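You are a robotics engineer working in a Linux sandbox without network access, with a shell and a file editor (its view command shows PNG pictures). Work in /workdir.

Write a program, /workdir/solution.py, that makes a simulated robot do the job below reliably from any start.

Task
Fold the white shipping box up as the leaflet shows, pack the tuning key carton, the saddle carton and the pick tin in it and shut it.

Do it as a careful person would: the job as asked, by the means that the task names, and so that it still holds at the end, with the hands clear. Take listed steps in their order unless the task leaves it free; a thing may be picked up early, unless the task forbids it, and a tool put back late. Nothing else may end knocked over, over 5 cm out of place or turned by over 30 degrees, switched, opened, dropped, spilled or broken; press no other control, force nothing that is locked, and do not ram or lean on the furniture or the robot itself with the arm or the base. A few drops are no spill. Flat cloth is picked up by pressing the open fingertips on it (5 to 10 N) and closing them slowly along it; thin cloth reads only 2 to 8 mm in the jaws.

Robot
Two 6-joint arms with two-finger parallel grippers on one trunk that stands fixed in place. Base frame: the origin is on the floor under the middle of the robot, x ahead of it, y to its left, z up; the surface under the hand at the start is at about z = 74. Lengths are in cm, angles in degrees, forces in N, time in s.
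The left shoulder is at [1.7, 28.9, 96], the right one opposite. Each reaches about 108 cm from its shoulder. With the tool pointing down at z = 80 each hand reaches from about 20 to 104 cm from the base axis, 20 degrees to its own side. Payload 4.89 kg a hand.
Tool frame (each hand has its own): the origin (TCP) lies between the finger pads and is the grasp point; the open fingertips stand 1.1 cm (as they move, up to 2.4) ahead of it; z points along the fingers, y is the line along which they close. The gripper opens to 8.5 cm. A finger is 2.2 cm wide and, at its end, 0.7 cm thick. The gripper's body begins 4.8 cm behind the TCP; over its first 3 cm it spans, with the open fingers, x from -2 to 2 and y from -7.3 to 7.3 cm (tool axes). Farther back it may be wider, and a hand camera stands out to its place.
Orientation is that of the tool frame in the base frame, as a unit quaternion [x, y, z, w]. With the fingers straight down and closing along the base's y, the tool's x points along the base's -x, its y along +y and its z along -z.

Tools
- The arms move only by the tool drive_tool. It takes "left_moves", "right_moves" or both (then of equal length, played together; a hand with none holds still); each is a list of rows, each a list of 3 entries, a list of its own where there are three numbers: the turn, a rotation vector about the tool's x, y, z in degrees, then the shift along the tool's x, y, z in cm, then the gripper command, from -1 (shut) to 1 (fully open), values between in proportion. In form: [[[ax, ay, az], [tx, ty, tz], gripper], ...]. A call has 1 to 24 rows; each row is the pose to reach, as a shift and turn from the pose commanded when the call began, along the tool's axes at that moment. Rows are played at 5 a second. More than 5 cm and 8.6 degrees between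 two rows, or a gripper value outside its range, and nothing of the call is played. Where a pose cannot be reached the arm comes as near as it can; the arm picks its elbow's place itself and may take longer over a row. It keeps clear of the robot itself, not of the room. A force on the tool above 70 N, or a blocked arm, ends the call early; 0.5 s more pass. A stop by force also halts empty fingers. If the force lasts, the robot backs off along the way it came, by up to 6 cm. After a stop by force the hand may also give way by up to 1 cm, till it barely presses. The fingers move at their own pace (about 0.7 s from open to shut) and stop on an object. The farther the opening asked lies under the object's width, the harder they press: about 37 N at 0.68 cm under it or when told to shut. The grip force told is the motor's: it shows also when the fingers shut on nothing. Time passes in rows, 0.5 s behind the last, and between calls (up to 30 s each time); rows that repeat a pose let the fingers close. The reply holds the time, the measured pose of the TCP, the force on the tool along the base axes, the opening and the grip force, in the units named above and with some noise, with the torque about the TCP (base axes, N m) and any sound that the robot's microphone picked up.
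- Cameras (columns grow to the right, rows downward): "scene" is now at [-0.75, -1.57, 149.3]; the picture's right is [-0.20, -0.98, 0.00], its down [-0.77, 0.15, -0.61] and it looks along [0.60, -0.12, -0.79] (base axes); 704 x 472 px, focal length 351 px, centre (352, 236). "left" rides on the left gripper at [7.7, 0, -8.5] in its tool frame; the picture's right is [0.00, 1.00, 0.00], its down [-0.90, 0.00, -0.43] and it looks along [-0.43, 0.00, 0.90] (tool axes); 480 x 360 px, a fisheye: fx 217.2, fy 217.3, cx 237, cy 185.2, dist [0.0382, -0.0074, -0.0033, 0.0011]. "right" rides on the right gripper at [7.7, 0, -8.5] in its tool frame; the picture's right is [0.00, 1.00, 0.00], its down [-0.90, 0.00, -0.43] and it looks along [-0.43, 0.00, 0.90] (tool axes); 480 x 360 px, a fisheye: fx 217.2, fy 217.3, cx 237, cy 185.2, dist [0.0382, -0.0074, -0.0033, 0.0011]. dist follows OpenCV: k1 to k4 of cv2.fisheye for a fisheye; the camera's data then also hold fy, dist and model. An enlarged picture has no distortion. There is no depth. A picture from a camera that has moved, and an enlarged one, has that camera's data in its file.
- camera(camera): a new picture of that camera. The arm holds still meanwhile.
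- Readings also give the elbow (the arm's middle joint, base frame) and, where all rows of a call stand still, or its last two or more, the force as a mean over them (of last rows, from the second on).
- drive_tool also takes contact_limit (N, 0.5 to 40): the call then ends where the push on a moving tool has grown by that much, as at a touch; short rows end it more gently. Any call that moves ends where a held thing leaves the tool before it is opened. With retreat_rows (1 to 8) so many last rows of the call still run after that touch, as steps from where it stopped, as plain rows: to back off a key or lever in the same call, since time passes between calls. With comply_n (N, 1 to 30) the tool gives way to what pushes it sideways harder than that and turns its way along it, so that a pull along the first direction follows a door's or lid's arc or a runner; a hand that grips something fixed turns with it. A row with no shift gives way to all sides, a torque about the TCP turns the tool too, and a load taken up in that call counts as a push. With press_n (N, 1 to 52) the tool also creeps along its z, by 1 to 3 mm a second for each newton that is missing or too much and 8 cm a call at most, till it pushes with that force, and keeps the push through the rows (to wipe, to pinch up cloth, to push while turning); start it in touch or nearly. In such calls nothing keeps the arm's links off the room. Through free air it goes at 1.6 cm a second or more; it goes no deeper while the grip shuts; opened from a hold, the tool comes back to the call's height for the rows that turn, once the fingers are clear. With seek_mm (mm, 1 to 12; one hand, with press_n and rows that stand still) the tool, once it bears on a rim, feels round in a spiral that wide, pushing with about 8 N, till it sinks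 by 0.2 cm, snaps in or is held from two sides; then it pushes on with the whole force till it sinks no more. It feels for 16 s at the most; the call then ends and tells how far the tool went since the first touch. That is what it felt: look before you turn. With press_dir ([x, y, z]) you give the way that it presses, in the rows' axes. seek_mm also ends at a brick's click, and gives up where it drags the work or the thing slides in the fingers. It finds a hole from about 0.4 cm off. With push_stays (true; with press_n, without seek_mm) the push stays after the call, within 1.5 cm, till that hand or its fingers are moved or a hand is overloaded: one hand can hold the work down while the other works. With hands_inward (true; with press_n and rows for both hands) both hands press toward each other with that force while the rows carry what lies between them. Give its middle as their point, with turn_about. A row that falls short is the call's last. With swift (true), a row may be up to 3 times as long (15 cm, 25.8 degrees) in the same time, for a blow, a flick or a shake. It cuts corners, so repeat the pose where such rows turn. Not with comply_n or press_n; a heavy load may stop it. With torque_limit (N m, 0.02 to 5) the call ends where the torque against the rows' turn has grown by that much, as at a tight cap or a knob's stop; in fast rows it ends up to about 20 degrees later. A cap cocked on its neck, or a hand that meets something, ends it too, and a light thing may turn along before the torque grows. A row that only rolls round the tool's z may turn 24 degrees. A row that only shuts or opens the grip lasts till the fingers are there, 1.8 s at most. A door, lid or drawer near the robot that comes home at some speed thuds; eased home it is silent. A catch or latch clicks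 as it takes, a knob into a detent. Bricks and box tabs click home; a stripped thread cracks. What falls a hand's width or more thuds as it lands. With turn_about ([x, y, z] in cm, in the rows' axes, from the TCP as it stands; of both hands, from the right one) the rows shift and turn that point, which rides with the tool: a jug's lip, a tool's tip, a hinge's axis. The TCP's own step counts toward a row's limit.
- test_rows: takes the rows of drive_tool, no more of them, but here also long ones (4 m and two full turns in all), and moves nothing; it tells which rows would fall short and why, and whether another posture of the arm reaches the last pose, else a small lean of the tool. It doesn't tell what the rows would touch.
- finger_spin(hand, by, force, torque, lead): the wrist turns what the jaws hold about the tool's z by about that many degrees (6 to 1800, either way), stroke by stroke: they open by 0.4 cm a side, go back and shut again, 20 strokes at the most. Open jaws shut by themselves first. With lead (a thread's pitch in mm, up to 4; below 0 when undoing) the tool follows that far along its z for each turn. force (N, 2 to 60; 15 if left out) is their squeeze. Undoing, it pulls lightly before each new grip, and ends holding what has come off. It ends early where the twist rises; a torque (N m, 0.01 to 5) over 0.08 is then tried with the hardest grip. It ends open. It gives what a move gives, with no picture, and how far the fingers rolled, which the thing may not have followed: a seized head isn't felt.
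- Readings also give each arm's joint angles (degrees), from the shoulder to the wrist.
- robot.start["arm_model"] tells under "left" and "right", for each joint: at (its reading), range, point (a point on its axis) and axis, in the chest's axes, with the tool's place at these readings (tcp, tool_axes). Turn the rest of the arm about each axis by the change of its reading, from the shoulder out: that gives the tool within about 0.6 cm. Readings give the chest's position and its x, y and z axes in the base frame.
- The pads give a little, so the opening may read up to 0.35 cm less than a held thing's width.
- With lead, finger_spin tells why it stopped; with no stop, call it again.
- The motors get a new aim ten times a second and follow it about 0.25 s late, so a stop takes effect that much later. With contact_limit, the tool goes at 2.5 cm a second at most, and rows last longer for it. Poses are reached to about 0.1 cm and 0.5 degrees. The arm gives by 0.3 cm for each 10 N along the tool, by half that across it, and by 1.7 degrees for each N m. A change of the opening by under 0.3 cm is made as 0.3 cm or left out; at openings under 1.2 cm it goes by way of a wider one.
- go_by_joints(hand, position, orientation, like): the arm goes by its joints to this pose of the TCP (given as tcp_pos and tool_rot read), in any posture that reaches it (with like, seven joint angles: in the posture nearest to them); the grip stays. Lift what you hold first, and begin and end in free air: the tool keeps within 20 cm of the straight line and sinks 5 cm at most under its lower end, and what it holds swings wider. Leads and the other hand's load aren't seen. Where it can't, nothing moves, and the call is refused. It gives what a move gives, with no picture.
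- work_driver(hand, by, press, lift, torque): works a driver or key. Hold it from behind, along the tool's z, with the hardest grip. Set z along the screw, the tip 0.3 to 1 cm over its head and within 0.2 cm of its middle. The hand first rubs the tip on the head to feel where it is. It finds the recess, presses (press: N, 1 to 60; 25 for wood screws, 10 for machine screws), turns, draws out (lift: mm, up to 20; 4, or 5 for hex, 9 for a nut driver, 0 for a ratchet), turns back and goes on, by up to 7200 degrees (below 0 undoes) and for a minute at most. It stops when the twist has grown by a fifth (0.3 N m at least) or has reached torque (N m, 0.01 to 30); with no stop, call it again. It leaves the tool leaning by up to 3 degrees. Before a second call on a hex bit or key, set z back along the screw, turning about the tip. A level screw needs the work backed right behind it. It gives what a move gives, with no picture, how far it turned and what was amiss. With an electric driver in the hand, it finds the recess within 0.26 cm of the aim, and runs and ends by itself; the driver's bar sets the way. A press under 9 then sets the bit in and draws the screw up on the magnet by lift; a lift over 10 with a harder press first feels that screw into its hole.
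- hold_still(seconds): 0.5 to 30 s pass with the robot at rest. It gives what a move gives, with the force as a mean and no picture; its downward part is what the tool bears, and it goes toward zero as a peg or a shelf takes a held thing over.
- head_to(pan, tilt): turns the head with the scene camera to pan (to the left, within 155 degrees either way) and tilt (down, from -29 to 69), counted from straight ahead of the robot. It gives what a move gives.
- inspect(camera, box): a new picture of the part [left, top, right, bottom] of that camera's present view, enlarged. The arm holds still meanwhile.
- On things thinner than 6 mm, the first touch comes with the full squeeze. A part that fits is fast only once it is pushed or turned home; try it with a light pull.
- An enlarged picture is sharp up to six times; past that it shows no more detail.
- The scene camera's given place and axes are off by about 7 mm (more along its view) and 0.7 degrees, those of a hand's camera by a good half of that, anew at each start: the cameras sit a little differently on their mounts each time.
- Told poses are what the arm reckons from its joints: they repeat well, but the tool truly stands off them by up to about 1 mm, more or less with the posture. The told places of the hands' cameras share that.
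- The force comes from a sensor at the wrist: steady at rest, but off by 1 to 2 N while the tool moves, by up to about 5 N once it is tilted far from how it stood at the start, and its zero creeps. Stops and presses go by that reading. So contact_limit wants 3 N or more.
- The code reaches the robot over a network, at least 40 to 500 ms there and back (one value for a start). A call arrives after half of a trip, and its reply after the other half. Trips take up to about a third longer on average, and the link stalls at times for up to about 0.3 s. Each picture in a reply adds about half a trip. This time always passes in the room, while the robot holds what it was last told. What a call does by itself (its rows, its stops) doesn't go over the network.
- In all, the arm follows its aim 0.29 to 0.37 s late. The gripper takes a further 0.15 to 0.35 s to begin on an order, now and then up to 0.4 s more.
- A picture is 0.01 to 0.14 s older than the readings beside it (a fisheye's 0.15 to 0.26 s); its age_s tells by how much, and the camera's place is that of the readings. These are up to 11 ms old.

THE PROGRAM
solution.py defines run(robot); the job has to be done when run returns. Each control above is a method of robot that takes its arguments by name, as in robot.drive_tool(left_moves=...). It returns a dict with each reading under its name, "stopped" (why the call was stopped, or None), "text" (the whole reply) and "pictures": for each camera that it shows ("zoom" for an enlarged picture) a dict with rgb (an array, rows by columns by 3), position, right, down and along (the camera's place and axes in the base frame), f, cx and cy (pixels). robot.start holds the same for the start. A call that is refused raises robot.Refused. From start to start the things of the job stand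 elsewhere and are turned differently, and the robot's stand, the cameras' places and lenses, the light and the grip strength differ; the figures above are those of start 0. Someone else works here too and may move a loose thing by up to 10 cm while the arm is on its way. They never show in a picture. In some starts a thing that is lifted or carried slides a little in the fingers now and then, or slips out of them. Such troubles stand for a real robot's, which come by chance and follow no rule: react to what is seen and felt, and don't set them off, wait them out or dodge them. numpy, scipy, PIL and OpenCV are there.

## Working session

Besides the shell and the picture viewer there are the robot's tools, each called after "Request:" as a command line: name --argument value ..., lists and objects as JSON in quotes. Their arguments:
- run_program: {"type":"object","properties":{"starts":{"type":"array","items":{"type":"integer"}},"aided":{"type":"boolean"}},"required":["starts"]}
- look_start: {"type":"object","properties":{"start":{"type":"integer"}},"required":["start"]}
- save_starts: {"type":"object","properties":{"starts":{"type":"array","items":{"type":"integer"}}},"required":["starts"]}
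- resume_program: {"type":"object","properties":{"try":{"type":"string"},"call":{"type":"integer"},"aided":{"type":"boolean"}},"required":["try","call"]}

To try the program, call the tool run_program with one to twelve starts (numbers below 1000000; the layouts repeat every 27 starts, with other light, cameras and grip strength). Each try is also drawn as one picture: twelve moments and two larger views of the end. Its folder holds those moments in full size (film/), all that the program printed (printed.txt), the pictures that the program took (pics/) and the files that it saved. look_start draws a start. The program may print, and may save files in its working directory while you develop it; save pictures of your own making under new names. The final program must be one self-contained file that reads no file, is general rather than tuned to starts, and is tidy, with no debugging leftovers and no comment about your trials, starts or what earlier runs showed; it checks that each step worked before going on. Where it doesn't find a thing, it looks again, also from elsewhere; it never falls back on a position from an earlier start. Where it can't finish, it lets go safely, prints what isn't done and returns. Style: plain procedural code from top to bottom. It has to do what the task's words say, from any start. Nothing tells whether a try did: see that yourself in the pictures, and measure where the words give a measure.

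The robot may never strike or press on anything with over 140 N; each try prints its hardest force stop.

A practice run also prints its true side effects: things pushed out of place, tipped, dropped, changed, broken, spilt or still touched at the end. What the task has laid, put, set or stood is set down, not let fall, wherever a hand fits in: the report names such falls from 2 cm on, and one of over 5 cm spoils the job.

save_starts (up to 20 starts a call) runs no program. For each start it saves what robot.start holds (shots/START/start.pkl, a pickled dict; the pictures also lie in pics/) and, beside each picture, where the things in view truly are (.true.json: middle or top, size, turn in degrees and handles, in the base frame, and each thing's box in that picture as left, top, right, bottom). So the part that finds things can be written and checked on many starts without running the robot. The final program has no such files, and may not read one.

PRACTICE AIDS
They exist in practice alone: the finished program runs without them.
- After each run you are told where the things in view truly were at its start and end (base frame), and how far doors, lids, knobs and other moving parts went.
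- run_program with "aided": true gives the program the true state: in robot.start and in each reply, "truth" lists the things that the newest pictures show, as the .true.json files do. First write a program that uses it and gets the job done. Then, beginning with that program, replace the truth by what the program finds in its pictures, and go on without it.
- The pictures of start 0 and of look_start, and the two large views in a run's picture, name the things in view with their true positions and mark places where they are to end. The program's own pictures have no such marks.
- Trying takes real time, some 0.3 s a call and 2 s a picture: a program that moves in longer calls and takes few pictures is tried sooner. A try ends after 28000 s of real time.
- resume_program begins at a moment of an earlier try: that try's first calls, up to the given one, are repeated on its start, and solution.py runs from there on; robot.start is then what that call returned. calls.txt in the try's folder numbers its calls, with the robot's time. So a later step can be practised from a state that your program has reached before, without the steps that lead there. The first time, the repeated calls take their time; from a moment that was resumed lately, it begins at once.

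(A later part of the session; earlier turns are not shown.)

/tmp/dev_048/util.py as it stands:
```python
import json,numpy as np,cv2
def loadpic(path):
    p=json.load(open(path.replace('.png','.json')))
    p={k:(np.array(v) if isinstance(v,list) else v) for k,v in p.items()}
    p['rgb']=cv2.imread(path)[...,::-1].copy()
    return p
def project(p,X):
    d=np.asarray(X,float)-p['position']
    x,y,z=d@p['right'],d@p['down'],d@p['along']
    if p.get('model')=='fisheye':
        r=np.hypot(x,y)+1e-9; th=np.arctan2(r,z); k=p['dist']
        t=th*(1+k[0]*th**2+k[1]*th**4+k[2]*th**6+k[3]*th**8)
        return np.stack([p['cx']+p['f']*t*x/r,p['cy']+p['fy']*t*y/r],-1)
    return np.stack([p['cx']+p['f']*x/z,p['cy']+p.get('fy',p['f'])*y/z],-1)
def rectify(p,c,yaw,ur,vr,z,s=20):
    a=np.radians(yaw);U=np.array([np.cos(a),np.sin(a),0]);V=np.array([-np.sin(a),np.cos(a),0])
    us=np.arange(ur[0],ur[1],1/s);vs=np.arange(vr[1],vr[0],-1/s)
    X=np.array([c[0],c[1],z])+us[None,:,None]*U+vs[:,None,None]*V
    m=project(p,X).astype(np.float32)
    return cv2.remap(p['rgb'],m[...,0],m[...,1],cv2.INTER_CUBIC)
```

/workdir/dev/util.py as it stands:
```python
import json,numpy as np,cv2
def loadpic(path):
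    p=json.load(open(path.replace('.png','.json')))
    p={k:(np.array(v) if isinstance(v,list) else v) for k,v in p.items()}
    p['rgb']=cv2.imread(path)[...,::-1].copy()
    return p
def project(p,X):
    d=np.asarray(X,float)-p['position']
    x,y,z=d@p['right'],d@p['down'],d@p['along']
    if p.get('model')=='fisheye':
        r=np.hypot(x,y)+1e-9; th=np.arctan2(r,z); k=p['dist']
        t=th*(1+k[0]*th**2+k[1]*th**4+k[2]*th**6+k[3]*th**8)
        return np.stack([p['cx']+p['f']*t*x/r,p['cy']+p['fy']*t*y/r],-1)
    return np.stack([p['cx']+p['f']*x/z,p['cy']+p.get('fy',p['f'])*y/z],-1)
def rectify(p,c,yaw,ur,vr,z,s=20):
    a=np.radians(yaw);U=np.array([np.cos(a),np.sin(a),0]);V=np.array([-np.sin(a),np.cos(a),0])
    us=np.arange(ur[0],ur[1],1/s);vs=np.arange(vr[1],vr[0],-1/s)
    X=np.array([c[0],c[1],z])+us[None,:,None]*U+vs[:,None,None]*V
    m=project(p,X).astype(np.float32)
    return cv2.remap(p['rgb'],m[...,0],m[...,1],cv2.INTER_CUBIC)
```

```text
  [448] see tun left [ 51.  -15.9  -1.9]  [-0.  -0.1] z 75.5 t 0
[451] t=757 packed tuning key carton [ 3.11 -1.11  1.5 ] 0 0
  [455] see sad scene [82.3 -2.6 32.6] NOTFLAT [-0.4 -0. ] z 75.0 t 0
  [458] see sad left [82.7 -2.6 33.4]  [-0. -0.] z 75.0 t 0
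  [472] fetch [82.68 -2.62 33.37] -> [ 76.     4.   123.46]
  [476] see sad left [75.9  4.2 32.9]  [-0. -0.] z 75.0 t 0
  [487] in hand [-0.51  0.91  2.86] w=5.95 f=8.5
  [490] in hand [-0.55  0.98  3.18] w=5.95 f=8.7
  [496] in hand None w=5.95 f=7.9
  [500] in hand None w=5.95 f=8.4
  [507] see sad left [ 53.2 -20.8  88.3]  [0. 0.] z 75.3 t 0
[510] t=839 packed saddle carton [0.77 3.8  1.3 ] 1 0
    [529] stopped in row 12 (right hand): the force on the tool changed by as much as was asked; the shut_box:1390>shut_lid:1489>shut_lid:1343>tuck_flap:1331
[550] t=930 shut True None back wall=88 left lid wing=88 lid=91 right lid wing=88 lid flap=89
The box is folded, packed and shut.

start 0: the program ran to its end; ended at 1202 s after 660 calls; force stops 0; side effects: none; picture: runs/051_start0/film.png
truly, at the start (base frame, cm): white shipping box middle [58.6, -21.7, 74.1], turned 139.0 degrees; tuning key carton middle [64.3, 5.0, 75.2], turned -39.0 degrees; white shipping box inside top [58.5, -21.9, 74.3], turned 139.0 degrees; saddle carton middle [49.3, 3.9, 75.0], turned 115.0 degrees; pick tin middle [78.4, 16.5, 74.9], turned -131.0 degrees; folded yellow t-shirt middle [55.2, 30.5, 77.1], turned -89.0 degrees; folded yellow t-shirt middle [55.5, 30.9, 75.0], turned -91.0 degrees; white shipping box right front ear middle [57.1, -6.9, 74.1], turned to -0.0 degrees (shut 90.0, open 0.0); white shipping box back wall middle [51.8, -29.5, 74.1], turned to -0.0 degrees (shut 90.0, open 0.0); white shipping box lid middle [45.4, -37.0, 74.1], turned to 0.0 degrees (shut 90.0, open 0.0); white shipping box right back ear middle [43.7, -22.4, 74.1], turned to 0.0 degrees (shut 90.0, open 0.0); white shipping box left back ear middle [60.0, -36.6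, 74.1], turned to 0.0 degrees (shut 90.0, open 0.0); white shipping box inner wall middle [69.2, -9.4, 74.1], turned to -0.0 degrees (shut 90.0, open 0.0); white shipping box right side middle [50.4, -14.7, 74.1], turned to -0.0 degrees (shut 90.0, open 0.0); white shipping box right lid wing middle [37.8, -30.8, 74.1], turned to 0.0 degrees (shut 90.0, open 0.0); white shipping box left side middle [66.8, -28.8, 74.1], turned to -0.0 degrees (shut 90.0, open 0.0)
truly, at the end (base frame, cm): white shipping box lid middle [54.3, -17.7, 79.7], turned to 90.6 degrees (shut 90.0, open 0.0); white shipping box right lid wing middle [46.6, -17.1, 77.7], turned to 89.7 degrees (shut 90.0, open 0.0); white shipping box wall top middle [54.5, -9.6, 79.5], turned to 87.0 degrees (shut 90.0, open 0.0); white shipping box right side middle [46.2, -16.8, 76.8], turned to 89.9 degrees (shut 90.0, open 0.0); white shipping box lid flap middle [54.5, -10.5, 77.7], turned to 88.8 degrees (shut 90.0, open 0.0); white shipping box inner wall middle [54.5, -10.0, 76.9], turned to 92.3 degrees (shut 90.0, open 0.0); white shipping box front wall middle [54.5, -9.3, 76.8], turned to 89.5 degrees (shut 90.0, open 0.0); white shipping box back wall middle [54.1, -24.7, 76.8], turned to 87.5 degrees (shut 90.0, open 0.0); white shipping box left side middle [62.5, -17.2, 76.8], turned to 89.7 degrees (shut 90.0, open 0.0); black power plug middle [54.4, -64.4, 74.6], turned -90.0 degrees; black power plug middle [54.4, -61.2, 74.6], turned -90.0 degrees; black power plug middle [54.4, -68.0, 74.6], turned -90.0 degrees; black power plug middle [54.4, -57.6, 74.6], turned -90.0 degrees; black power plug middle [54.4, -54.4, 74.6], turned -90.0 degrees; black power plug middle [54.4, -50.8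, 74.6], turned -90.0 degrees; black power lead middle [64.9, -66.2, 74.3]
truly, parts that move: white shipping box right front ear turns from 90 (shut) to 0 (open) degrees: -0 at the start, -50.6 to 147 on the way, 89.6 at the end; white shipping box back wall turns from 90 (shut) to 0 (open) degrees: -0 at the start, -0.3 to 90.5 on the way, 87.5 at the end; white shipping box lid turns from 90 (shut) to 0 (open) degrees: 0 at the start, -1.3 to 90.6 on the way, 90.6 at the end; white shipping box right back ear turns from 90 (shut) to 0 (open) degrees: 0 at the start, -50.5 to 148.3 on the way, 89.5 at the end; white shipping box left back ear turns from 90 (shut) to 0 (open) degrees: 0 at the start, -56.4 to 146 on the way, 89.5 at the end; white shipping box inner wall turns from 90 (shut) to 0 (open) degrees: -0 at the start, -0 to 108.5 on the way, 92.3 at the end; white shipping box right side turns from 90 (shut) to 0 (open) degrees: -0 at the start, -0 to 152.4 on the way, 89.9 at the end; white shipping box right lid wing turns from 90 (shut) to 0 (open) degrees: 0 at the start, 0 to 151.8 on the way, 89.7 at the end
.11 -11.97 151.23] -> [ 50.47 -11.78 152.68] model [ 50.54 -11.67 152.92] m=-1.0
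  [274] push [-13.28  -9.3    0.  ] 1: [ 50.47 -11.78 152.68] -> [ 49.74 -11.57 154.4 ] model [ 49.89 -11.49 154.38] m=-1.0
[287] t=448 holding the flat box down: True  
[313] t=500 folding a side wall(1,): True 9.28 right side=90
[351] t=568 folding a side wall(-1,): True 9.52 right side=90 left side=91
[368] t=604 folding a back ear('right', -1, 1): True 0.97 right front ear=-26 left back ear=85 left front ear=-30
[375] t=623 folding a back ear('right', 1, 1): True 0.93 right front ear=-26 right back ear=86 left back ear=84 left front ear=-30
[396] t=663 folding a front ear('left', -1, -1): True 0.88 right front ear=-26 right back ear=86 left back ear=84 left front ear=84
[405] t=685 folding a front ear('left', 1, -1): True 0.97 right front ear=85 right back ear=86 left back ear=84 left front ear=84
[430] t=740 folding the front wall(): True  inner wall=102 right side=90 left side=90 wall top=77 front wall=90
    [433]  heard: click, click fold_tray:1380>click_tabs:842>press:236
[436] t=749 pressing the tabs home(): True  inner wall=92 wall top=88 front wall=90
[445] t=767 gripping the front wall(): True  inner wall=93 right side=90 left side=90 wall top=88 front wall=90
[465] t=819 raising the lid(): True  
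[477] t=852 folding a wing(1,): True  right lid wing=90 lid flap=-6
[489] t=885 folding a wing(-1,): True  lid flap=-6 left lid wing=90
[497] t=910 folding the flap(): True  right lid wing=90 lid flap=55 left lid wing=90
  [504] see pic scene [ 78.5  16.5 -17.6]  [ 0.1 -0. ] z 74.9 t 0
  [507] see pic left [78.4 16.5 55. ]  [-0.  0.] z 74.9 t 0
  [538] see pic left [ 58.3 -16.5  16. ]  [-0. -0.] z 75.3 t 0
[541] t=980 packed pick tin [-4.21 -0.62  1.3 ] 29 0
  [545] see tun scene [ 63.4   7.7 119.8] NOTFLAT [-0.2 -0.2] z 75.2 t 0
  [548] see tun left [ 63.6   7.8 122.2]  [ 0.  -0.1] z 75.2 t 0
  [559] in hand None w=4.49 f=11.8
  [562] in hand [-0.22  1.    3.43] w=4.49 f=12.8
  [579] see tun left [ 51.  -15.9  -1.4]  [-0.  -0.1] z 75.5 t 0
[582] t=1043 packed tuning key carton [ 3.04 -1.11  1.5 ] 0 0
  [586] see sad scene [44.8  8.9 17.7]  [ 0.2 -0.1] z 75.0 t 0
  [589] see sad left [44.5  8.9 18.2]  [-0.1 -0.1] z 75.0 t 0
  [620] see sad left [ 53.1 -21.   88.2]  [-0.1 -0. ] z 75.3 t 0
[623] t=1107 packed saddle carton [0.71 4.01 1.3 ] 1 0
[655] t=1192 shut True None back wall=88 lid=91 right lid wing=90 lid flap=89 left lid wing=89
The box is folded, packed and shut.

start 4: the program ran to its end; ended at 865 s after 498 calls; force stops 0; side effects: none; picture: runs/051_start4/film.png
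truly, at the start (base frame, cm): white shipping box middle [52.2, -14.4, 74.1], turned -150.0 degrees; tuning key carton middle [54.5, 11.6, 75.2], turned 115.0 degrees; white shipping box inside top [52.3, -14.5, 74.3], turned -150.0 degrees; saddle carton middle [65.2, 10.1, 75.0], turned -106.0 degrees; pick tin middle [74.3, 11.3, 74.9], turned -135.0 degrees; folded yellow t-shirt middle [55.2, 30.5, 77.1], turned -89.0 degrees; folded yellow t-shirt middle [55.5, 31.0, 75.0], turned -91.0 degrees; white shipping box right lid wing middle [54.0, -36.9, 74.1], turned to 0.0 degrees (shut 90.0, open 0.0); white shipping box lid middle [62.2, -31.8, 74.1], turned to 0.0 degrees (shut 90.0, open 0.0); white shipping box right back ear middle [47.9, -28.6, 74.1], turned to 0.0 degrees (shut 90.0, open 0.0); white shipping box back wall middle [57.3, -23.3, 74.1], turned to -0.0 degrees (shut 90.0, open 0.0); white shipping box lid flap middle [66.9, -39.9, 74.1], turned to 0.0 degrees (shut 90.0, open 0.0); white shipping box left lid wing middle [70.8, -27.2, 74.1], turned to 0.0 degrees (shut 90.0, open 0.0); white shipping box right side middle [42.8, -19.7, 74.1], turned to -0.0 degrees (shut 90.0, open 0.0); white shipping box left back ear middle [66.7, -17.9, 74.1], turned to 0.0 degrees (shut 90.0, open 0.0); black power plug middle [54.4, -50.8, 74.6], turned -90.0 degrees
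truly, at the end (base frame, cm): white shipping box lid middle [54.0, -18.0, 79.6], turned to 91.2 degrees (shut 90.0, open 0.0); white shipping box right lid wing middle [46.3, -17.4, 77.6], turned to 89.0 degrees (shut 90.0, open 0.0); white shipping box wall top middle [54.2, -9.9, 79.5], turned to 86.2 degrees (shut 90.0, open 0.0); white shipping box right side middle [45.8, -17.0, 76.8], turned to 89.9 degrees (shut 90.0, open 0.0); white shipping box lid flap middle [54.2, -10.7, 77.6], turned to 88.4 degrees (shut 90.0, open 0.0); white shipping box inner wall middle [54.2, -10.3, 76.9], turned to 93.0 degrees (shut 90.0, open 0.0); white shipping box front wall middle [54.2, -9.6, 76.8], turned to 89.5 degrees (shut 90.0, open 0.0); white shipping box back wall middle [53.8, -25.0, 76.8], turned to 87.5 degrees (shut 90.0, open 0.0); white shipping box left side middle [62.2, -17.5, 76.8], turned to 89.7 degrees (shut 90.0, open 0.0); black power plug middle [54.5, -64.4, 74.6], turned -90.0 degrees; black power plug middle [54.5, -61.2, 74.6], turned -90.0 degrees; black power plug middle [54.5, -68.0, 74.6], turned -90.0 degrees; black power plug middle [54.5, -57.6, 74.6], turned -90.0 degrees; black power plug middle [54.4, -54.4, 74.6], turned -90.0 degrees; black power plug middle [54.4, -50.8, 74.6], turned -90.0 degrees; black power lead middle [65.0, -66.2, 74.3]
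truly, parts that move: white shipping box right lid wing turns from 90 (shut) to 0 (open) degrees: 0 at the start, 0 to 150.8 on the way, 89 at the end; white shipping box lid turns from 90 (shut) to 0 (open) degrees: 0 at the start, -2.1 to 91.2 on the way, 91.2 at the end; white shipping box right back ear turns from 90 (shut) to 0 (open) degrees: 0 at the start, -48.4 to 147.1 on the way, 89.5 at the end; white shipping box back wall turns from 90 (shut) to 0 (open) degrees: -0 at the start, -0.2 to 90.5 on the way, 87.5 at the end; white shipping box lid flap turns from 90 (shut) to 0 (open) degrees: 0 at the start, -32.2 to 99.6 on the way, 88.4 at the end; white shipping box left lid wing turns from 90 (shut) to 0 (open) degrees: 0 at the start, -0.3 to 151.6 on the way, 89.4 at the end; white shipping box right side turns from 90 (shut) to 0 (open) degrees: -0 at the start, -0 to 151.8 on the way, 89.9 at the end; white shipping box left back ear turns from 90 (shut) to 0 (open) degrees: 0 at the start, -44.3 to 146.4 on the way, 89.5 at the end
ng a back ear('right', 1, 1): True 1.56 right back ear=85 left back ear=84 left front ear=-22 right front ear=-25
[213] t=361 folding a front ear('left', -1, -1): True 0.79 right back ear=85 left back ear=84 left front ear=84 right front ear=-25
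[222] t=380 folding a front ear('left', 1, -1): True 1.34 right back ear=85 left back ear=84 left front ear=84 right front ear=84
    [243] stopped in row 23 (left hand): the held thing left the tool; the commanded pose is now the fold_tray:1379>fold_front:824
[248] t=430 folding the front wall(): True  right side=90 inner wall=102 wall top=77 front wall=90 left side=90
    [251]  heard: click, click fold_tray:1380>click_tabs:842>press:236
[254] t=438 pressing the tabs home(): True  inner wall=93 wall top=87 front wall=90
[263] t=454 gripping the front wall(): True  right side=90 inner wall=94 wall top=87 front wall=90 left side=90
[283] t=502 raising the lid(): True  lid=3 back wall=40 lid flap=1
[295] t=532 folding a wing(1,): True  right lid wing=90 lid flap=-7
[310] t=564 folding a wing(-1,): True  lid flap=-7 left lid wing=90
[318] t=588 folding the flap(): True  right lid wing=90 lid=3 lid flap=52 left lid wing=90
  [325] see pic scene [ 74.3  11.3 -10. ] NOTFLAT [ 0. -0.] z 74.9 t 0
  [328] see pic left [74.4 11.3 74.7]  [ 0.1 -0. ] z 74.9 t 0
  [359] see pic left [  58.3  -16.5 -165.5]  [ 0.  -0.1] z 75.3 t 0
[362] t=647 packed pick tin [-4.26 -0.76  1.3 ] 24 0
  [366] see tun scene [ 54.6  11.6 117. ]  [ 0.1 -0. ] z 75.2 t 0
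  [369] see tun left [ 54.5  11.5 115. ]  [ 0.  -0.1] z 75.2 t 0
    [377] stopped in row 6 (left hand): the force on the tool changed by as much as was asked; the c pack_items:1386>pack:1480>pack:1274>grip_item:1126
  [382] see tun left [ 49.3  11.9 117.7] NOTFLAT [-0.  -0.5] z 75.2 t 0
  [385] see tun left [ 49.3  12.4 114.6]  [ 0. -0.] z 75.2 t 0
  [416] see tun left [ 51.1 -15.9  -2.8]  [ 0.  -0.1] z 75.5 t 0
[419] t=722 packed tuning key carton [ 2.95 -1.1   1.5 ] 0 0
  [423] see sad scene [ 64.9  10.  157.5] NOTFLAT [-0.3 -0.1] z 75.0 t 0
  [426] see sad left [ 65.2  10.  164.7]  [ 0.  -0.1] z 75.0 t 0
  [437] in hand [-0.37  1.31  7.66] w=5.95 f=11.7
  [447] in hand [-0.35  1.47 12.27] w=5.95 f=12.1
  [451] in hand None w=5.95 f=11.8
  [458] see sad left [ 53.2 -21.1  87.8]  [ 0.  -0.1] z 75.3 t 0
[461] t=778 packed saddle carton [0.66 3.98 1.3 ] 0 0
[493] t=857 shut True None right lid wing=89 lid=91 back wall=88 lid flap=88 left lid wing=89
The box is folded, packed and shut.

start 7: the program ran to its end; ended at 778 s after 461 calls; force stops 0; side effects: none; picture: runs/051_start7/film.png
truly, at the start (base frame, cm): white shipping box middle [60.6, -22.8, 74.1], turned -174.0 degrees; tuning key carton middle [49.1, -1.2, 75.2], turned -155.0 degrees; white shipping box inside top [60.6, -23.0, 74.3], turned -174.0 degrees; saddle carton middle [62.8, 2.1, 75.0], turned -17.0 degrees; pick tin middle [73.2, -0.6, 74.9], turned 91.0 degrees; folded yellow t-shirt middle [55.2, 20.5, 77.1], turned -89.0 degrees; folded yellow t-shirt middle [55.5, 21.0, 75.0], turned -91.0 degrees; white shipping box back wall middle [61.7, -33.1, 74.1], turned to -0.0 degrees (shut 90.0, open 0.0); white shipping box right back ear middle [50.9,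 -34.1, 74.1], turned to 0.0 degrees (shut 90.0, open 0.0); white shipping box lid middle [62.7, -42.8, 74.1], turned to 0.0 degrees (shut 90.0, open 0.0); white shipping box left back ear middle [72.4, -31.9, 74.1], turned to 0.0 degrees (shut 90.0, open 0.0); white shipping box right side middle [49.9, -23.9, 74.1], turned to -0.0 degrees (shut 90.0, open 0.0); white shipping box right lid wing middle [53.1, -44.2, 74.1], turned to 0.0 degrees (shut 90.0, open 0.0); white shipping box left side middle [71.4, -21.7, 74.1], turned to -0.0 degrees (shut 90.0, open 0.0); white shipping box inner wall middle [58.9, -6.6, 74.1], turned to -0.0 degrees (shut 90.0, open 0.0); white shipping box left lid wing middle [72.4, -42.1, 74.1], turned to 0.0 degrees (shut 90.0, open 0.0)
truly, at the end (base frame, cm): white shipping box lid middle [54.1, -17.9, 79.6], turned to 91.0 degrees (shut 90.0, open 0.0); white shipping box right lid wing middle [46.3, -17.3, 77.6], turned to 88.3 degrees (shut 90.0, open 0.0); white shipping box wall top middle [54.3, -9.8, 79.5], turned to 86.1 degrees (shut 90.0, open 0.0); white shipping box right side middle [46.0, -17.0, 76.8], turned to 90.4 degrees (shut 90.0, open 0.0); white shipping box lid flap middle [54.2, -10.6, 77.6], turned to 88.5 degrees (shut 90.0, open 0.0); white shipping box inner wall middle [54.2, -10.2, 76.9], turned to 93.1 degrees (shut 90.0, open 0.0); white shipping box front wall middle [54.3, -9.5, 76.8], turned to 89.5 degrees (shut 90.0, open 0.0); white shipping box back wall middle [53.9, -24.9, 76.8], turned to 87.5 degrees (shut 90.0, open 0.0); white shipping box left side middle [62.3, -17.3, 76.8], turned to 89.4 degrees (shut 90.0, open 0.0); black power plug middle [54.5, -64.4, 74.6], turned -90.0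 degrees; black power plug middle [54.5, -60.8, 74.6], turned -90.0 degrees; black power plug middle [54.5, -67.6, 74.6], turned -90.0 degrees; black power plug middle [54.5, -71.2, 74.6], turned -90.0 degrees; black power plug middle [54.5, -74.4, 74.6], turned -90.0 degrees; black power plug middle [54.5, -78.0, 74.6], turned -90.0 degrees; black power lead middle [65.0, -62.6, 74.3]
truly, parts that move: white shipping box back wall turns from 90 (shut) to 0 (open) degrees: -0 at the start, -0 to 90.5 on the way, 87.5 at the end; white shipping box right back ear turns from 90 (shut) to 0 (open) degrees: 0 at the start, -47.7 to 149.3 on the way, 89.5 at the end; white shipping box lid turns from 90 (shut) to 0 (open) degrees: 0 at the start, -0.1 to 91 on the way, 91 at the end; white shipping box left back ear turns from 90 (shut) to 0 (open) degrees: 0 at the start, -50.5 to 145.5 on the way, 89.4 at the end; white shipping box right side turns from 90 (shut) to 0 (open) degrees: -0 at the start, -0 to 151.6 on the way, 90.4 at the end; white shipping box right lid wing turns from 90 (shut) to 0 (open) degrees: 0 at the start, 0 to 149.6 on the way, 88.3 at the end; white shipping box left side turns from 90 (shut) to 0 (open) degrees: -0 at the start, -0 to 152.4 on the way, 89.4 at the end; white shipping box inner wall turns from 90 (shut) to 0 (open) degrees: -0 at the start, -0 to 108.6 on the way, 93.1 at the end
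5
  [79] push [ -4.5 -19.   90. ] 2: [ 57.09 -24.54 175.66] -> [ 56.94 -26.32 174.04] model [ 57.12 -26.25 173.84] m=0.5
[89] t=129 holding the flat box down: True  
[115] t=172 folding a side wall(1,): True 9.79 right side=90
[150] t=226 folding a side wall(-1,): True 10.44 right side=90 left side=90
[167] t=259 folding a back ear('right', -1, 1): True 1.45 left back ear=84 right front ear=-24 left front ear=-26
[174] t=276 folding a back ear('right', 1, 1): True 1.57 right back ear=86 left back ear=84 right front ear=-24 left front ear=-26
[195] t=312 folding a front ear('left', -1, -1): True 0.47 right back ear=86 left back ear=84 right front ear=-24 left front ear=84
[204] t=331 folding a front ear('left', 1, -1): True 0.79 right back ear=86 left back ear=84 right front ear=84 left front ear=84
[231] t=383 folding the front wall(): True  right side=90 left side=90 inner wall=102 wall top=77 front wall=90
    [234]  heard: click, click fold_tray:1380>click_tabs:842>press:236
[237] t=391 pressing the tabs home(): True  inner wall=93 wall top=86 front wall=90
[246] t=406 gripping the front wall(): True  right side=90 left side=90 inner wall=94 wall top=87 front wall=90
[266] t=453 raising the lid(): True  lid=4
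[278] t=481 folding a wing(1,): True  right lid wing=89 lid flap=-7
[290] t=511 folding a wing(-1,): True  left lid wing=89 lid flap=-7
[298] t=534 folding the flap(): True  lid=4 right lid wing=89 left lid wing=89 lid flap=52
  [305] see pic scene [73.2 -0.6 24.7]  [-0. -0.] z 74.9 t 0
  [308] see pic left [73.2 -0.6 34.7]  [ 0. -0.] z 74.9 t 0
  [339] see pic left [ 58.2 -16.6  10.3]  [ 0.  -0.1] z 75.3 t 0
[342] t=592 packed pick tin [-4.1 -0.7  1.3] 70 0
  [346] see tun scene [49.3 -1.3 25.9]  [ 0.2 -0.1] z 75.2 t 0
  [349] see tun left [49.1 -1.3 24.5]  [ 0.  -0.1] z 75.2 t 0
  [380] see tun left [ 51.2 -15.9  -1.5]  [ 0.1 -0.1] z 75.5 t 0
[383] t=640 packed tuning key carton [ 3.   -1.13  1.5 ] 0 0
  [387] see sad scene [62.6  1.8 68.2] NOTFLAT [-0.2 -0.3] z 75.0 t 0
  [390] see sad left [62.8  2.1 73.1]  [0. 0.] z 75.0 t 0
  [401] in hand [-0.46  1.22 11.85] w=5.96 f=8.8
  [404] in hand [-0.47  1.28 11.34] w=5.96 f=9.0
  [410] in hand [-0.47  1.33 11.41] w=5.96 f=8.8
  [414] in hand None w=5.96 f=8.9
  [421] see sad left [ 53.2 -20.9  88. ]  [0. 0.] z 75.3 t 0
[424] t=694 packed saddle carton [0.7  3.87 1.3 ] 0 0
[456] t=771 shut True None back wall=88 lid=91 right lid wing=88 left lid wing=88 lid flap=88
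The box is folded, packed and shut.

start 11: the program ran to its end; ended at 915 s after 440 calls; force stops 0; side effects: none; picture: runs/051_start11/film.png
truly, at the start (base frame, cm): white shipping box middle [53.9, -26.1, 74.1], turned 172.0 degrees; tuning key carton middle [43.4, -5.8, 75.2], turned -64.0 degrees; white shipping box inside top [53.8, -26.2, 74.3], turned 172.0 degrees; saddle carton middle [78.2, -5.7, 75.0], turned -2.0 degrees; pick tin middle [68.8, 0.3, 74.9], turned 97.0 degrees; folded yellow t-shirt middle [55.2, 20.5, 77.1], turned -89.0 degrees; folded yellow t-shirt middle [55.5, 21.0, 75.0], turned -91.0 degrees; white shipping box left lid wing middle [60.8, -47.6, 74.1], turned to 0.0 degrees (shut 90.0, open 0.0); white shipping box lid middle [51.2, -46.0, 74.1], turned to 0.0 degrees (shut 90.0, open 0.0); white shipping box lid flap middle [50.0, -55.3, 74.1], turned to 0.0 degrees (shut 90.0, open 0.0); white shipping box back wall middle [52.5, -36.3, 74.1], turned to -0.0 degrees (shut 90.0, open 0.0); white shipping box left back ear middle [63.2, -37.6, 74.1], turned to 0.0 degrees (shut 90.0, open 0.0); black power plug middle [54.5, -60.8, 74.6], turned -90.0 degrees; white shipping box right lid wing middle [41.5, -45.1, 74.1], turned to 0.0 degrees (shut 90.0, open 0.0); white shipping box inner wall middle [56.0, -9.9, 74.1], turned to -0.0 degrees (shut 90.0, open 0.0); black power plug middle [54.5, -64.4, 74.6], turned -90.0 degrees
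truly, at the end (base frame, cm): white shipping box lid middle [55.9, -20.7, 79.7], turned to 90.7 degrees (shut 90.0, open 0.0); white shipping box right lid wing middle [48.2, -20.1, 77.7], turned to 88.9 degrees (shut 90.0, open 0.0); white shipping box wall top middle [56.2, -12.6, 79.5], turned to 86.7 degrees (shut 90.0, open 0.0); white shipping box right side middle [47.8, -19.8, 76.8], turned to 89.9 degrees (shut 90.0, open 0.0); white shipping box lid flap middle [56.2, -13.5, 77.7], turned to 88.8 degrees (shut 90.0, open 0.0); white shipping box inner wall middle [56.2, -13.0, 76.9], turned to 92.5 degrees (shut 90.0, open 0.0); white shipping box back wall middle [55.7, -27.8, 76.8], turned to 87.5 degrees (shut 90.0, open 0.0); white shipping box front wall middle [56.2, -12.3, 76.8], turned to 89.5 degrees (shut 90.0, open 0.0); white shipping box left side middle [64.1, -20.2, 76.8], turned to 89.6 degrees (shut 90.0, open 0.0); black power plug middle [54.5, -64.4, 74.6], turned -90.0 degrees; black power plug middle [54.5, -60.8, 74.6], turned -90.0 degrees; black power plug middle [54.5, -67.6, 74.6], turned -90.0 degrees; black power plug middle [54.5, -71.2, 74.6], turned -90.0 degrees; black power plug middle [54.5, -74.4, 74.6], turned -90.0 degrees; black power plug middle [54.5, -78.0, 74.6], turned -90.0 degrees; black power lead middle [65.0, -62.6, 74.3]
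truly, parts that move: white shipping box left lid wing turns from 90 (shut) to 0 (open) degrees: 0 at the start, 0 to 151 on the way, 89.3 at the end; white shipping box lid turns from 90 (shut) to 0 (open) degrees: 0 at the start, -1.3 to 90.7 on the way, 90.7 at the end; white shipping box lid flap turns from 90 (shut) to 0 (open) degrees: 0 at the start, -31.9 to 98.1 on the way, 88.8 at the end; white shipping box back wall turns from 90 (shut) to 0 (open) degrees: -0 at the start, -0 to 90.5 on the way, 87.5 at the end; white shipping box left back ear turns from 90 (shut) to 0 (open) degrees: 0 at the start, -58.7 to 145.6 on the way, 89.5 at the end; white shipping box right lid wing turns from 90 (shut) to 0 (open) degrees: 0 at the start, 0 to 150.4 on the way, 88.9 at the end; white shipping box inner wall turns from 90 (shut) to 0 (open) degrees: -0 at the start, -0 to 100.8 on the way, 92.5 at the end; white shipping box wall top turns from 90 (shut) to 0 (open) degrees: -0 at the start, -0 to 97.4 on the way, 86.7 at the end
1, 1): True 1.24 left back ear=84 right front ear=-28 left front ear=-32
[129] t=257 folding a back ear('right', 1, 1): True 1.7 left back ear=84 right front ear=-28 left front ear=-32 right back ear=88
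[150] t=301 folding a front ear('left', -1, -1): False 0.3 left back ear=84 right front ear=-28 left front ear=85 right back ear=88
[157] t=320 folding a front ear('left', -1, -1): True 0.97 left back ear=84 right front ear=-28 left front ear=86 right back ear=88
[166] t=341 folding a front ear('left', 1, -1): True 0.54 left back ear=84 right front ear=85 left front ear=86 right back ear=88
    [187] stopped in row 23 (left hand): the held thing left the tool; the commanded pose is now the fold_tray:1379>fold_front:824
    [190]  heard: click, click fold_tray:1379>fold_front:826
[192] t=401 folding the front wall(): True  inner wall=99 wall top=80 front wall=90 right side=90 left side=90
[198] t=411 pressing the tabs home(): True  inner wall=92 wall top=87 front wall=90
[207] t=431 gripping the front wall(): True  inner wall=93 wall top=87 front wall=90 right side=90 left side=90
[227] t=484 raising the lid(): True  lid=4
[239] t=517 folding a wing(1,): True  lid flap=-7 right lid wing=90
[251] t=552 folding a wing(-1,): True  left lid wing=90 lid flap=-7
[259] t=578 folding the flap(): True  left lid wing=90 lid=4 lid flap=53 right lid wing=89
  [266] see pic scene [68.9  0.3 15.5]  [ 0.1 -0. ] z 74.9 t 0
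  [269] see pic left [68.7  0.3  4.9]  [-0.1 -0. ] z 74.9 t 0
  [300] see pic left [ 60.4 -19.5  -9.9]  [ 0.1 -0. ] z 75.3 t 0
[303] t=648 packed pick tin [-4.28 -0.65  1.3 ] 77 0
  [307] see tun scene [ 43.5  -5.8 115.7]  [ 0.1 -0. ] z 75.2 t 0
  [310] see tun left [ 43.5  -5.9 114.9]  [ 0.1 -0.1] z 75.2 t 0
  [330] in hand [-0.38  1.27  4.4 ] w=4.43 f=12.6
  [334] in hand None w=4.43 f=11.8
  [341] see tun left [ 53.  -18.9  -1.3]  [0.1 0. ] z 75.5 t 0
[344] t=716 packed tuning key carton [ 3.12 -0.98  1.5 ] 0 0
  [348] see sad scene [78.2 -5.8 84.8] NOTFLAT [ 0.  -0.1] z 75.0 t 0
  [351] see sad left [78.2 -5.6 87.4]  [-0.   0.1] z 75.0 t 0
  [365] fetch [78.15 -5.64 87.42] -> [ 73.     2.   178.27]
  [369] see sad left [72.8  1.9 75.6]  [-0.  -0.1] z 75.0 t 0
  [383] in hand [-0.37  0.93  2.44] w=5.95 f=11.3
  [400] see sad left [ 55.1 -23.9  86.9]  [0.  0.1] z 75.3 t 0
[403] t=816 packed saddle carton [0.74 4.02 1.3 ] 0 0
[435] t=904 shut True None left lid wing=89 lid=91 lid flap=89 back wall=88 right lid wing=89
The box is folded, packed and shut.
```

```bash
cd /workdir; cat runs/051_start3/printed.txt; tail -22 runs/051_start3/calls.txt | cut -c1-260; echo; grep -n "push\|calib" runs/051_start0/printed.txt; for s in 6 20 26 4 7 11; do echo s$s; grep "push" runs/051_start$s/printed.txt; done
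```

```text
[33] calibrated [ 73.52 -12.72 167.36] [-0.08 -0.02  0.36] [-0.03 -0.29  1.07  0.01 -0.3   0.23] [ 0.11 -0.34  0.03  0.38 -0.31  0.21] [-0.3  -0.86 -0.98  0.14 -0.17 -0.31]
    [46]  left hand out of reach, approached as far as the arm can: row 6 (row 6: joint 3 at its end (1 is at  fold_tray:1377>fold_sides:742>hold_blank:730>move_blank:646>push_blank:1472>push_blank:636
Stopped: the left hand cannot get to where it is needed. Not done: fold the tray, fold the lid, pack the items, shut the box.
    [48]  left hand out of reach, approached as far as the arm can: row 1 (row 1: joint 3 at its end (1 is at  let_go:1403>lift_off:242
The left hand could not be lifted clear: the left hand cannot get to where it is needed.
29 54.5 s hold_still
30 54.9 s camera
31 56.1 s drive_tool
32 59.6 s drive_tool
33 59.9 s camera
34 61.4 s camera
35 66.0 s drive_tool
36 67.3 s hold_still
37 67.7 s camera
38 68.2 s camera
39 69.8 s drive_tool
40 71.3 s drive_tool
41 73.2 s drive_tool
42 75.2 s drive_tool
43 78.1 s drive_tool
44 79.8 s drive_tool
45 81.2 s drive_tool
46 83.6 s drive_tool
47 85.5 s drive_tool
48 86.5 s drive_tool
49 88.0 s drive_tool
50 89.5 s drive_tool

1:[33] calibrated [ 58.45 -21.75 139.11] [-0.15 -0.05  0.11] [ 0.26 -0.27  0.34 -0.01 -0.01 -0.25] [ 0.1   0.46 -0.86 -0.71  0.27 -0.24] [-0.01 -0.46  0.56 -0.22  0.15 -0.73]
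2:  [49] push [-10.    25.73 -69.  ] 1: [ 58.45 -21.75 139.11] -> [ 58.77 -20.78 139.4 ] model [ 58.74 -20.81 139.61] m=-5.3
3:  [64] push [-13.45  -3.     0.  ] 5: [ 58.77 -20.78 139.4 ] -> [ 56.11 -18.57 145.71] model [ 55.33 -18.2  146.84] m=-2.1
4:  [79] push [-13.45   5.8    0.  ] 1: [ 56.11 -18.57 145.71] -> [ 55.34 -18.08 145.77] model [ 55.28 -18.01 145.71] m=-2.1
5:  [94] push [-13.28  -9.3    0.  ] 1: [ 55.34 -18.08 145.77] -> [ 54.73 -17.75 147.18] model [ 54.81 -17.72 147.47] m=-1.4
6:  [109] push [-13.28   9.3    0.  ] 1: [ 54.73 -17.75 147.18] -> [ 53.99 -17.14 146.22] model [ 54.01 -17.28 146.4 ] m=-1.9
7:  [124] push [-10.    25.73 -69.  ] 1: [ 53.99 -17.14 146.22] -> [ 54.27 -16.12 146.31] model [ 54.16 -16.17 146.72] m=-1.8
8:  [139] push [-10.    25.73 -69.  ] 1: [ 54.27 -16.12 146.31] -> [ 54.81 -15.27 145.85] model [ 54.44 -15.15 146.81] m=-2.1
9:  [154] push [-13.45   2.     0.  ] 1: [ 54.81 -15.27 145.85] -> [ 53.89 -14.65 146.23] model [ 53.97 -14.71 146.68] m=-1.9
10:  [169] push [-10.    25.73 -69.  ] 1: [ 53.89 -14.65 146.23] -> [ 54.44 -13.73 145.71] model [ 54.05 -13.68 146.73] m=-2.1
11:  [184] push [-13.45  -3.     0.  ] 1: [ 54.44 -13.73 145.71] -> [ 53.92 -13.4  146.56] model [ 53.72 -13.25 147.2 ] m=-1.7
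12:  [199] push [-13.45  -3.     0.  ] 1: [ 53.92 -13.4  146.56] -> [ 53.1  -12.87 147.13] model [ 53.2  -12.93 148.05] m=-1.4
13:  [214] push [-13.28  -9.3    0.  ] 1: [ 53.1  -12.87 147.13] -> [ 52.49 -12.53 148.46] model [ 52.56 -12.53 148.83] m=-1.0
14:  [229] push [-13.28  -9.3    0.  ] 1: [ 52.49 -12.53 148.46] -> [ 51.83 -12.24 149.73] model [ 51.94 -12.2  150.16] m=-1.0
15:  [244] push [-13.28  -9.3    0.  ] 1: [ 51.83 -12.24 149.73] -> [ 51.11 -11.97 151.23] model [ 51.27 -11.92 151.43] m=-1.0
16:  [259] push [-13.28  -9.3    0.  ] 1: [ 51.11 -11.97 151.23] -> [ 50.47 -11.78 152.68] model [ 50.54 -11.67 152.92] m=-1.0
17:  [274] push [-13.28  -9.3    0.  ] 1: [ 50.47 -11.78 152.68] -> [ 49.74 -11.57 154.4 ] model [ 49.89 -11.49 154.38] m=-1.0
s6
  [51] push [ 13.28   9.3  180.  ] 24: [ 58.99 -12.67 106.26] -> [ 68.55 -30.08 127.43] model [ 67.85 -31.12 125.  ] m=-17.2
  [67] push [ -7.75 -16.8    0.  ] 18: [ 68.55 -30.08 127.43] -> [ 62.72 -25.13 152.46] model [ 61.75 -24.87 157.66] m=-3.9
  [82] push [-13.45  -3.     0.  ] 6: [ 62.72 -25.13 152.46] -> [ 59.06 -23.3  159.78] model [ 57.98 -23.11 161.38] m=2.1
s20
  [50] push [ 12.2  21.7 180. ] 14: [ 64.37 -13.26  82.81] -> [ 64.6  -16.49 104.68] model [ 64.7  -17.12 106.88] m=-22.7
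  [66] push [  4.5 -19.   90. ] 10: [ 64.6  -16.49 104.68] -> [ 56.3  -18.89 113.58] model [ 56.3  -18.41 113.77] m=-18.2
  [83] push [ -7.75 -16.8    0.  ] 24: [ 56.3  -18.89 113.58] -> [ 50.14 -11.03 147.54] model [ 48.48 -10.71 153.88] m=-1.2
  [98] push [ -7.75 -16.8    0.  ] 4: [ 50.14 -11.03 147.54] -> [ 48.2  -10.17 153.76] model [ 48.46 -10.09 154.26] m=1.5
s26
  [49] push [ 13.45   2.   180.  ] 9: [ 60.95 -14.73  77.39] -> [ 59.26 -21.54  71.91] model [ 58.39 -23.44  69.84] m=-39.0
  [65] push [  6.6  29.7 194. ] 6: [ 59.26 -21.54  71.91] -> [ 59.55 -22.6   80.27] model [ 59.52 -22.48  81.76] m=-34.9
  [82] push [ -7.75 -16.8    0.  ] 16: [ 59.55 -22.6   80.27] -> [ 59.64 -16.26 103.71] model [ 59.06 -14.98 107.14] m=-23.1
  [97] push [ 10.4  -13.33  90.  ] 2: [ 59.64 -16.26 103.71] -> [ 58.73 -16.24 106.18] model [ 58.4  -16.29 106.68] m=-21.9
  [115] push [ 12.2  21.7 180. ] 24: [ 58.73 -16.24 106.18] -> [ 61.46 -20.66 143.82] model [ 62.66 -21.49 147.44] m=-3.1
  [131] push [ 12.2  21.7 180. ] 6: [ 61.46 -20.66 143.82] -> [ 62.86 -21.57 153.61] model [ 62.89 -21.52 154.13] m=-1.5
  [146] push [-13.45  -3.     0.  ] 4: [ 62.86 -21.57 153.61] -> [ 60.11 -20.27 158.28] model [ 59.71 -20.2  159.55] m=2.0
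s4
  [50] push [-12.2  21.7   0. ] 17: [ 52.17 -14.4  209.79] -> [ 48.8  -15.6  182.74] model [ 47.64 -15.63 180.56] m=-0.4
  [66] push [  7.75 -16.8  180.  ] 12: [ 48.8  -15.6  182.74] -> [ 53.76 -16.01 164.9 ] model [ 54.5  -16.34 162.59] m=-1.0
  [82] push [  0.  -18.7  90. ] 2: [ 53.76 -16.01 164.9 ] -> [ 53.39 -17.64 164.64] model [ 53.24 -17.94 164.9 ] m=0.0
  [97] push [ 13.45  -3.   180.  ] 1: [ 53.39 -17.64 164.64] -> [ 53.96 -17.86 163.72] model [ 54.21 -17.88 163.16] m=0.8
s7
  [49] push [-10.4  -13.33  90.  ] 5: [ 60.57 -22.78 185.91] -> [ 61.4  -24.85 179.98] model [ 61.44 -25.74 178.48] m=-1.0
  [64] push [-13.28   9.3    0.  ] 5: [ 61.4  -24.85 179.98] -> [ 57.09 -24.54 175.66] model [ 57.12 -24.7  176.07] m=-0.5
  [79] push [ -4.5 -19.   90. ] 2: [ 57.09 -24.54 175.66] -> [ 56.94 -26.32 174.04] model [ 57.12 -26.25 173.84] m=0.5
s11
```

```bash
cd /workdir; ls runs/051_start6/pics | sed -n 1,400p | tr '\n' ' ' | fold -w 250 | tail -14; cat dev/tile.py; cat /tmp/off.py
```

```text
2_right.png 063_scene.json 063_scene.png 066_right.json 066_right.png 067_scene.json 067_scene.png 081_right.json 081_right.png 082_scene.json 082_scene.png 085_right.json 085_right.png 086_scene.json 086_scene.png 098_right.json 098_right.png 099_sc
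ene.json 099_scene.png 104_left.json 104_left.png 109_left.json 109_left.png 110_right.json 110_right.png 125_left.json 125_left.png 126_left.json 126_left.png 127_right.json 127_right.png 128_scene.json 128_scene.png 135_left.json 135_left.png 136_r
ight.json 136_right.png 137_left.json 137_left.png 138_right.json 138_right.png 139_scene.json 139_scene.png 140_scene.json 140_scene.png 149_left.json 149_left.png 150_right.json 150_right.png 164_left.json 164_left.png 165_left.json 165_left.png 16
6_right.json 166_right.png 167_scene.json 167_scene.png 174_left.json 174_left.png 175_right.json 175_right.png 176_left.json 176_left.png 177_right.json 177_right.png 178_scene.json 178_scene.png 179_scene.json 179_scene.png 189_left.json 189_left.p
ng 190_right.json 190_right.png 198_scene.json 198_scene.png 206_scene.json 206_scene.png 213_right.json 213_right.png 214_left.json 214_left.png 220_left.json 220_left.png 221_right.json 221_right.png 229_scene.json 229_scene.png 231_left.json 231_l
eft.png 239_scene.json 239_scene.png 241_left.json 241_left.png 244_left.json 244_left.png 256_left.json 256_left.png 257_scene.json 257_scene.png 266_scene.json 266_scene.png 272_scene.json 272_scene.png 277_left.json 277_left.png 278_right.json 278
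_right.png 281_scene.json 281_scene.png 285_right.json 285_right.png 286_left.json 286_left.png 302_scene.json 302_scene.png 305_left.json 305_left.png 306_scene.json 306_scene.png 314_scene.json 314_scene.png 317_left.json 317_left.png 318_scene.jso
n 318_scene.png 327_scene.json 327_scene.png 335_scene.json 335_scene.png 340_scene.json 340_scene.png 342_scene.json 342_scene.png 345_left.json 345_left.png 348_left.json 348_left.png 351_left.json 351_left.png 356_left.json 356_left.png 359_left.j
son 359_left.png 362_left.json 362_left.png 363_scene.json 363_scene.png 365_left.json 365_left.png 369_left.json 369_left.png 376_left.json 376_left.png 378_left.json 378_left.png 379_scene.json 379_scene.png 381_scene.json 381_scene.png 383_scene.j
son 383_scene.png 386_left.json 386_left.png 389_left.json 389_left.png 393_left.json 393_left.png 396_left.json 396_left.png 400_left.json 400_left.png 409_left.json 409_left.png 412_left.json 412_left.png 415_left.json 415_left.png 419_left.json 41
9_left.png 425_left.json 425_left.png 429_left.json 429_left.png 432_left.json 432_left.png 433_scene.json 433_scene.png 435_left.json 435_left.png 439_left.json 439_left.png 446_left.json 446_left.png 448_left.json 448_left.png 449_scene.json 449_sc
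ene.png 451_scene.json 451_scene.png 453_scene.json 453_scene.png 456_left.json 456_left.png 459_left.json 459_left.png 462_left.json 462_left.png 467_left.json 467_left.png 470_left.json 470_left.png 473_left.json 473_left.png 474_scene.json 474_sce
ne.png 476_left.json 476_left.png 480_left.json 480_left.png 487_left.json 487_left.png 489_left.json 489_left.png 490_scene.json 490_scene.png 493_left.json 493_left.png 494_scene.json 494_scene.png 505_left.json 505_left.png 506_scene.json 506_scen
e.png 521_left.json 521_left.png 522_scene.json 522_scene.png 523_left.json 523_left.png import sys,glob,cv2,numpy as np,os
# tile.py runprefix cols name name ... (names = prefixes of pictures, or film/NN)
run=glob.glob('/workdir/runs/'+sys.argv[1])[0];cols=int(sys.argv[2]);ims=[]
for n in sys.argv[3:]:
    for f in sorted(glob.glob(f"{run}/{n if '/' in n else 'pics/'+n}*.png")):
        im=cv2.imread(f);s=360/im.shape[0];im=cv2.resize(im,None,fx=s,fy=s,interpolation=cv2.INTER_AREA);c=np.zeros((360,540,3),np.uint8);c[:,:min(540,im.shape[1])]=im[:,:540]
        cv2.putText(c,os.path.basename(f)[:-4],(5,22),0,.7,(0,255,255),2);ims.append(c)
while len(ims)%cols: ims.append(np.zeros_like(ims[0]))
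cv2.imwrite('/tmp/a.png',np.vstack([np.hstack(ims[i:i+cols]) for i in range(0,len(ims),cols)]));print(len(ims))
import sys;sys.path.insert(0,'/workdir/dev')
import util,glob,numpy as np,cv2
src=''.join(open(f'/workdir/dev/{p}.py').read() for p in 'p1_base p2_move p3_vision p4_plan p5_fold p6_pack p7_run'.split())
exec(compile(src,'sol','exec'),globals())
np.set_printoptions(precision=2,suppress=True,linewidth=200)
FIX={'038_start20':dict(left=[0.01,-0.07,0.19,0.19,0.08,-0.18],right=[-0.57,0.06,0.33,-0.04,-0.12,0.11],scene=[-0.01,0.24,-0.45,-0.3,0.12,0.17]),
'038_start1':dict(left=[0.45,-0.48,-0.2,0.05,0.17,0.36],right=[0.03,0.24,0.3,-0.02,0.27,0.06],scene=[-0.51,0.33,-0.18,-0.35,-0.17,0.48])}
def fixof(run):
    if run in FIX: return FIX[run]
    import re
    l=[l for l in open(f'/workdir/runs/{run}/printed.txt') if 'calibrated' in l][-1]
    g=[np.array(x.split(),float) for x in re.findall(r'\[([-\d\. e]+)\]',l)]
    return dict(zip(('left','right','scene'),[x for x in g if len(x)==6]))
def pic(run,n,fix=None):
    f=glob.glob(f'/workdir/runs/{run}/pics/{n:03d}_*.png')[0];cam=f[:-4].split('_')[-1]
    p=util.loadpic(f);p['camera']=cam;p['rgb']=p['rgb'].astype(np.float32)+1
    return corrected(p,np.array((fix or fixof(run))[cam]))
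def draw(p,pts,s=2,col=(0,255,0)):
    im=cv2.resize(np.clip(p['rgb'],0,255).astype(np.uint8)[...,::-1],None,fx=s,fy=s,interpolation=cv2.INTER_CUBIC).copy()
    for x,y in (project(p,pts)+.5)*s: cv2.circle(im,(int(x),int(y)),1,col,-1)
    return im
```

```bash
cd /workdir; ls runs/051_start6/pics/ | grep png | awk -F_ '$1>340 && $1<380' | tr '\n' ' '; sed -n 345,366p runs/051_start6/calls.txt | tr '\n' ';'; echo; ls runs/051_start3 runs/051_start3/pics | tr '\n' ' '
```

```text
342_scene.png 345_left.png 348_left.png 351_left.png 356_left.png 359_left.png 362_left.png 363_scene.png 365_left.png 369_left.png 376_left.png 378_left.png 379_scene.png 345 600.4 s camera;346 601.6 s hold_still;347 601.7 s camera;348 604.5 s drive_tool;349 605.6 s hold_still;350 605.7 s camera;351 609.1 s drive_tool;352 610.2 s hold_still;353 610.3 s camera;354 611.5 s drive_tool;355 614.8 s drive_tool;356 615.9 s hold_still;357 616.0 s camera;358 619.4 s drive_tool;359 620.5 s hold_still;360 620.6 s camera;361 621.8 s drive_tool;362 625.1 s drive_tool;363 626.2 s hold_still;364 626.3 s camera;365 627.9 s drive_tool;366 631.8 s drive_tool;
runs/051_start3: calls.txt film film.png pics printed.txt solution.py  runs/051_start3/pics: 000_left.json 000_left.png 000_right.json 000_right.png 000_scene.json 000_scene.png 003_scene.json 003_scene.png 004_scene.json 004_scene.png 008_left.json 008_left.png 011_left.json 011_left.png 015_left.json 015_left.png 019_left.json 019_left.png 026_right.json 026_right.png 029_right.json 029_right.png 033_right.json 033_right.png 037_right.json 037_right.png 041_scene.json 041_scene.png 042_scene.json 042_scene.png 046_left.json 046_left.png 047_scene.json 047_scene.png 
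```

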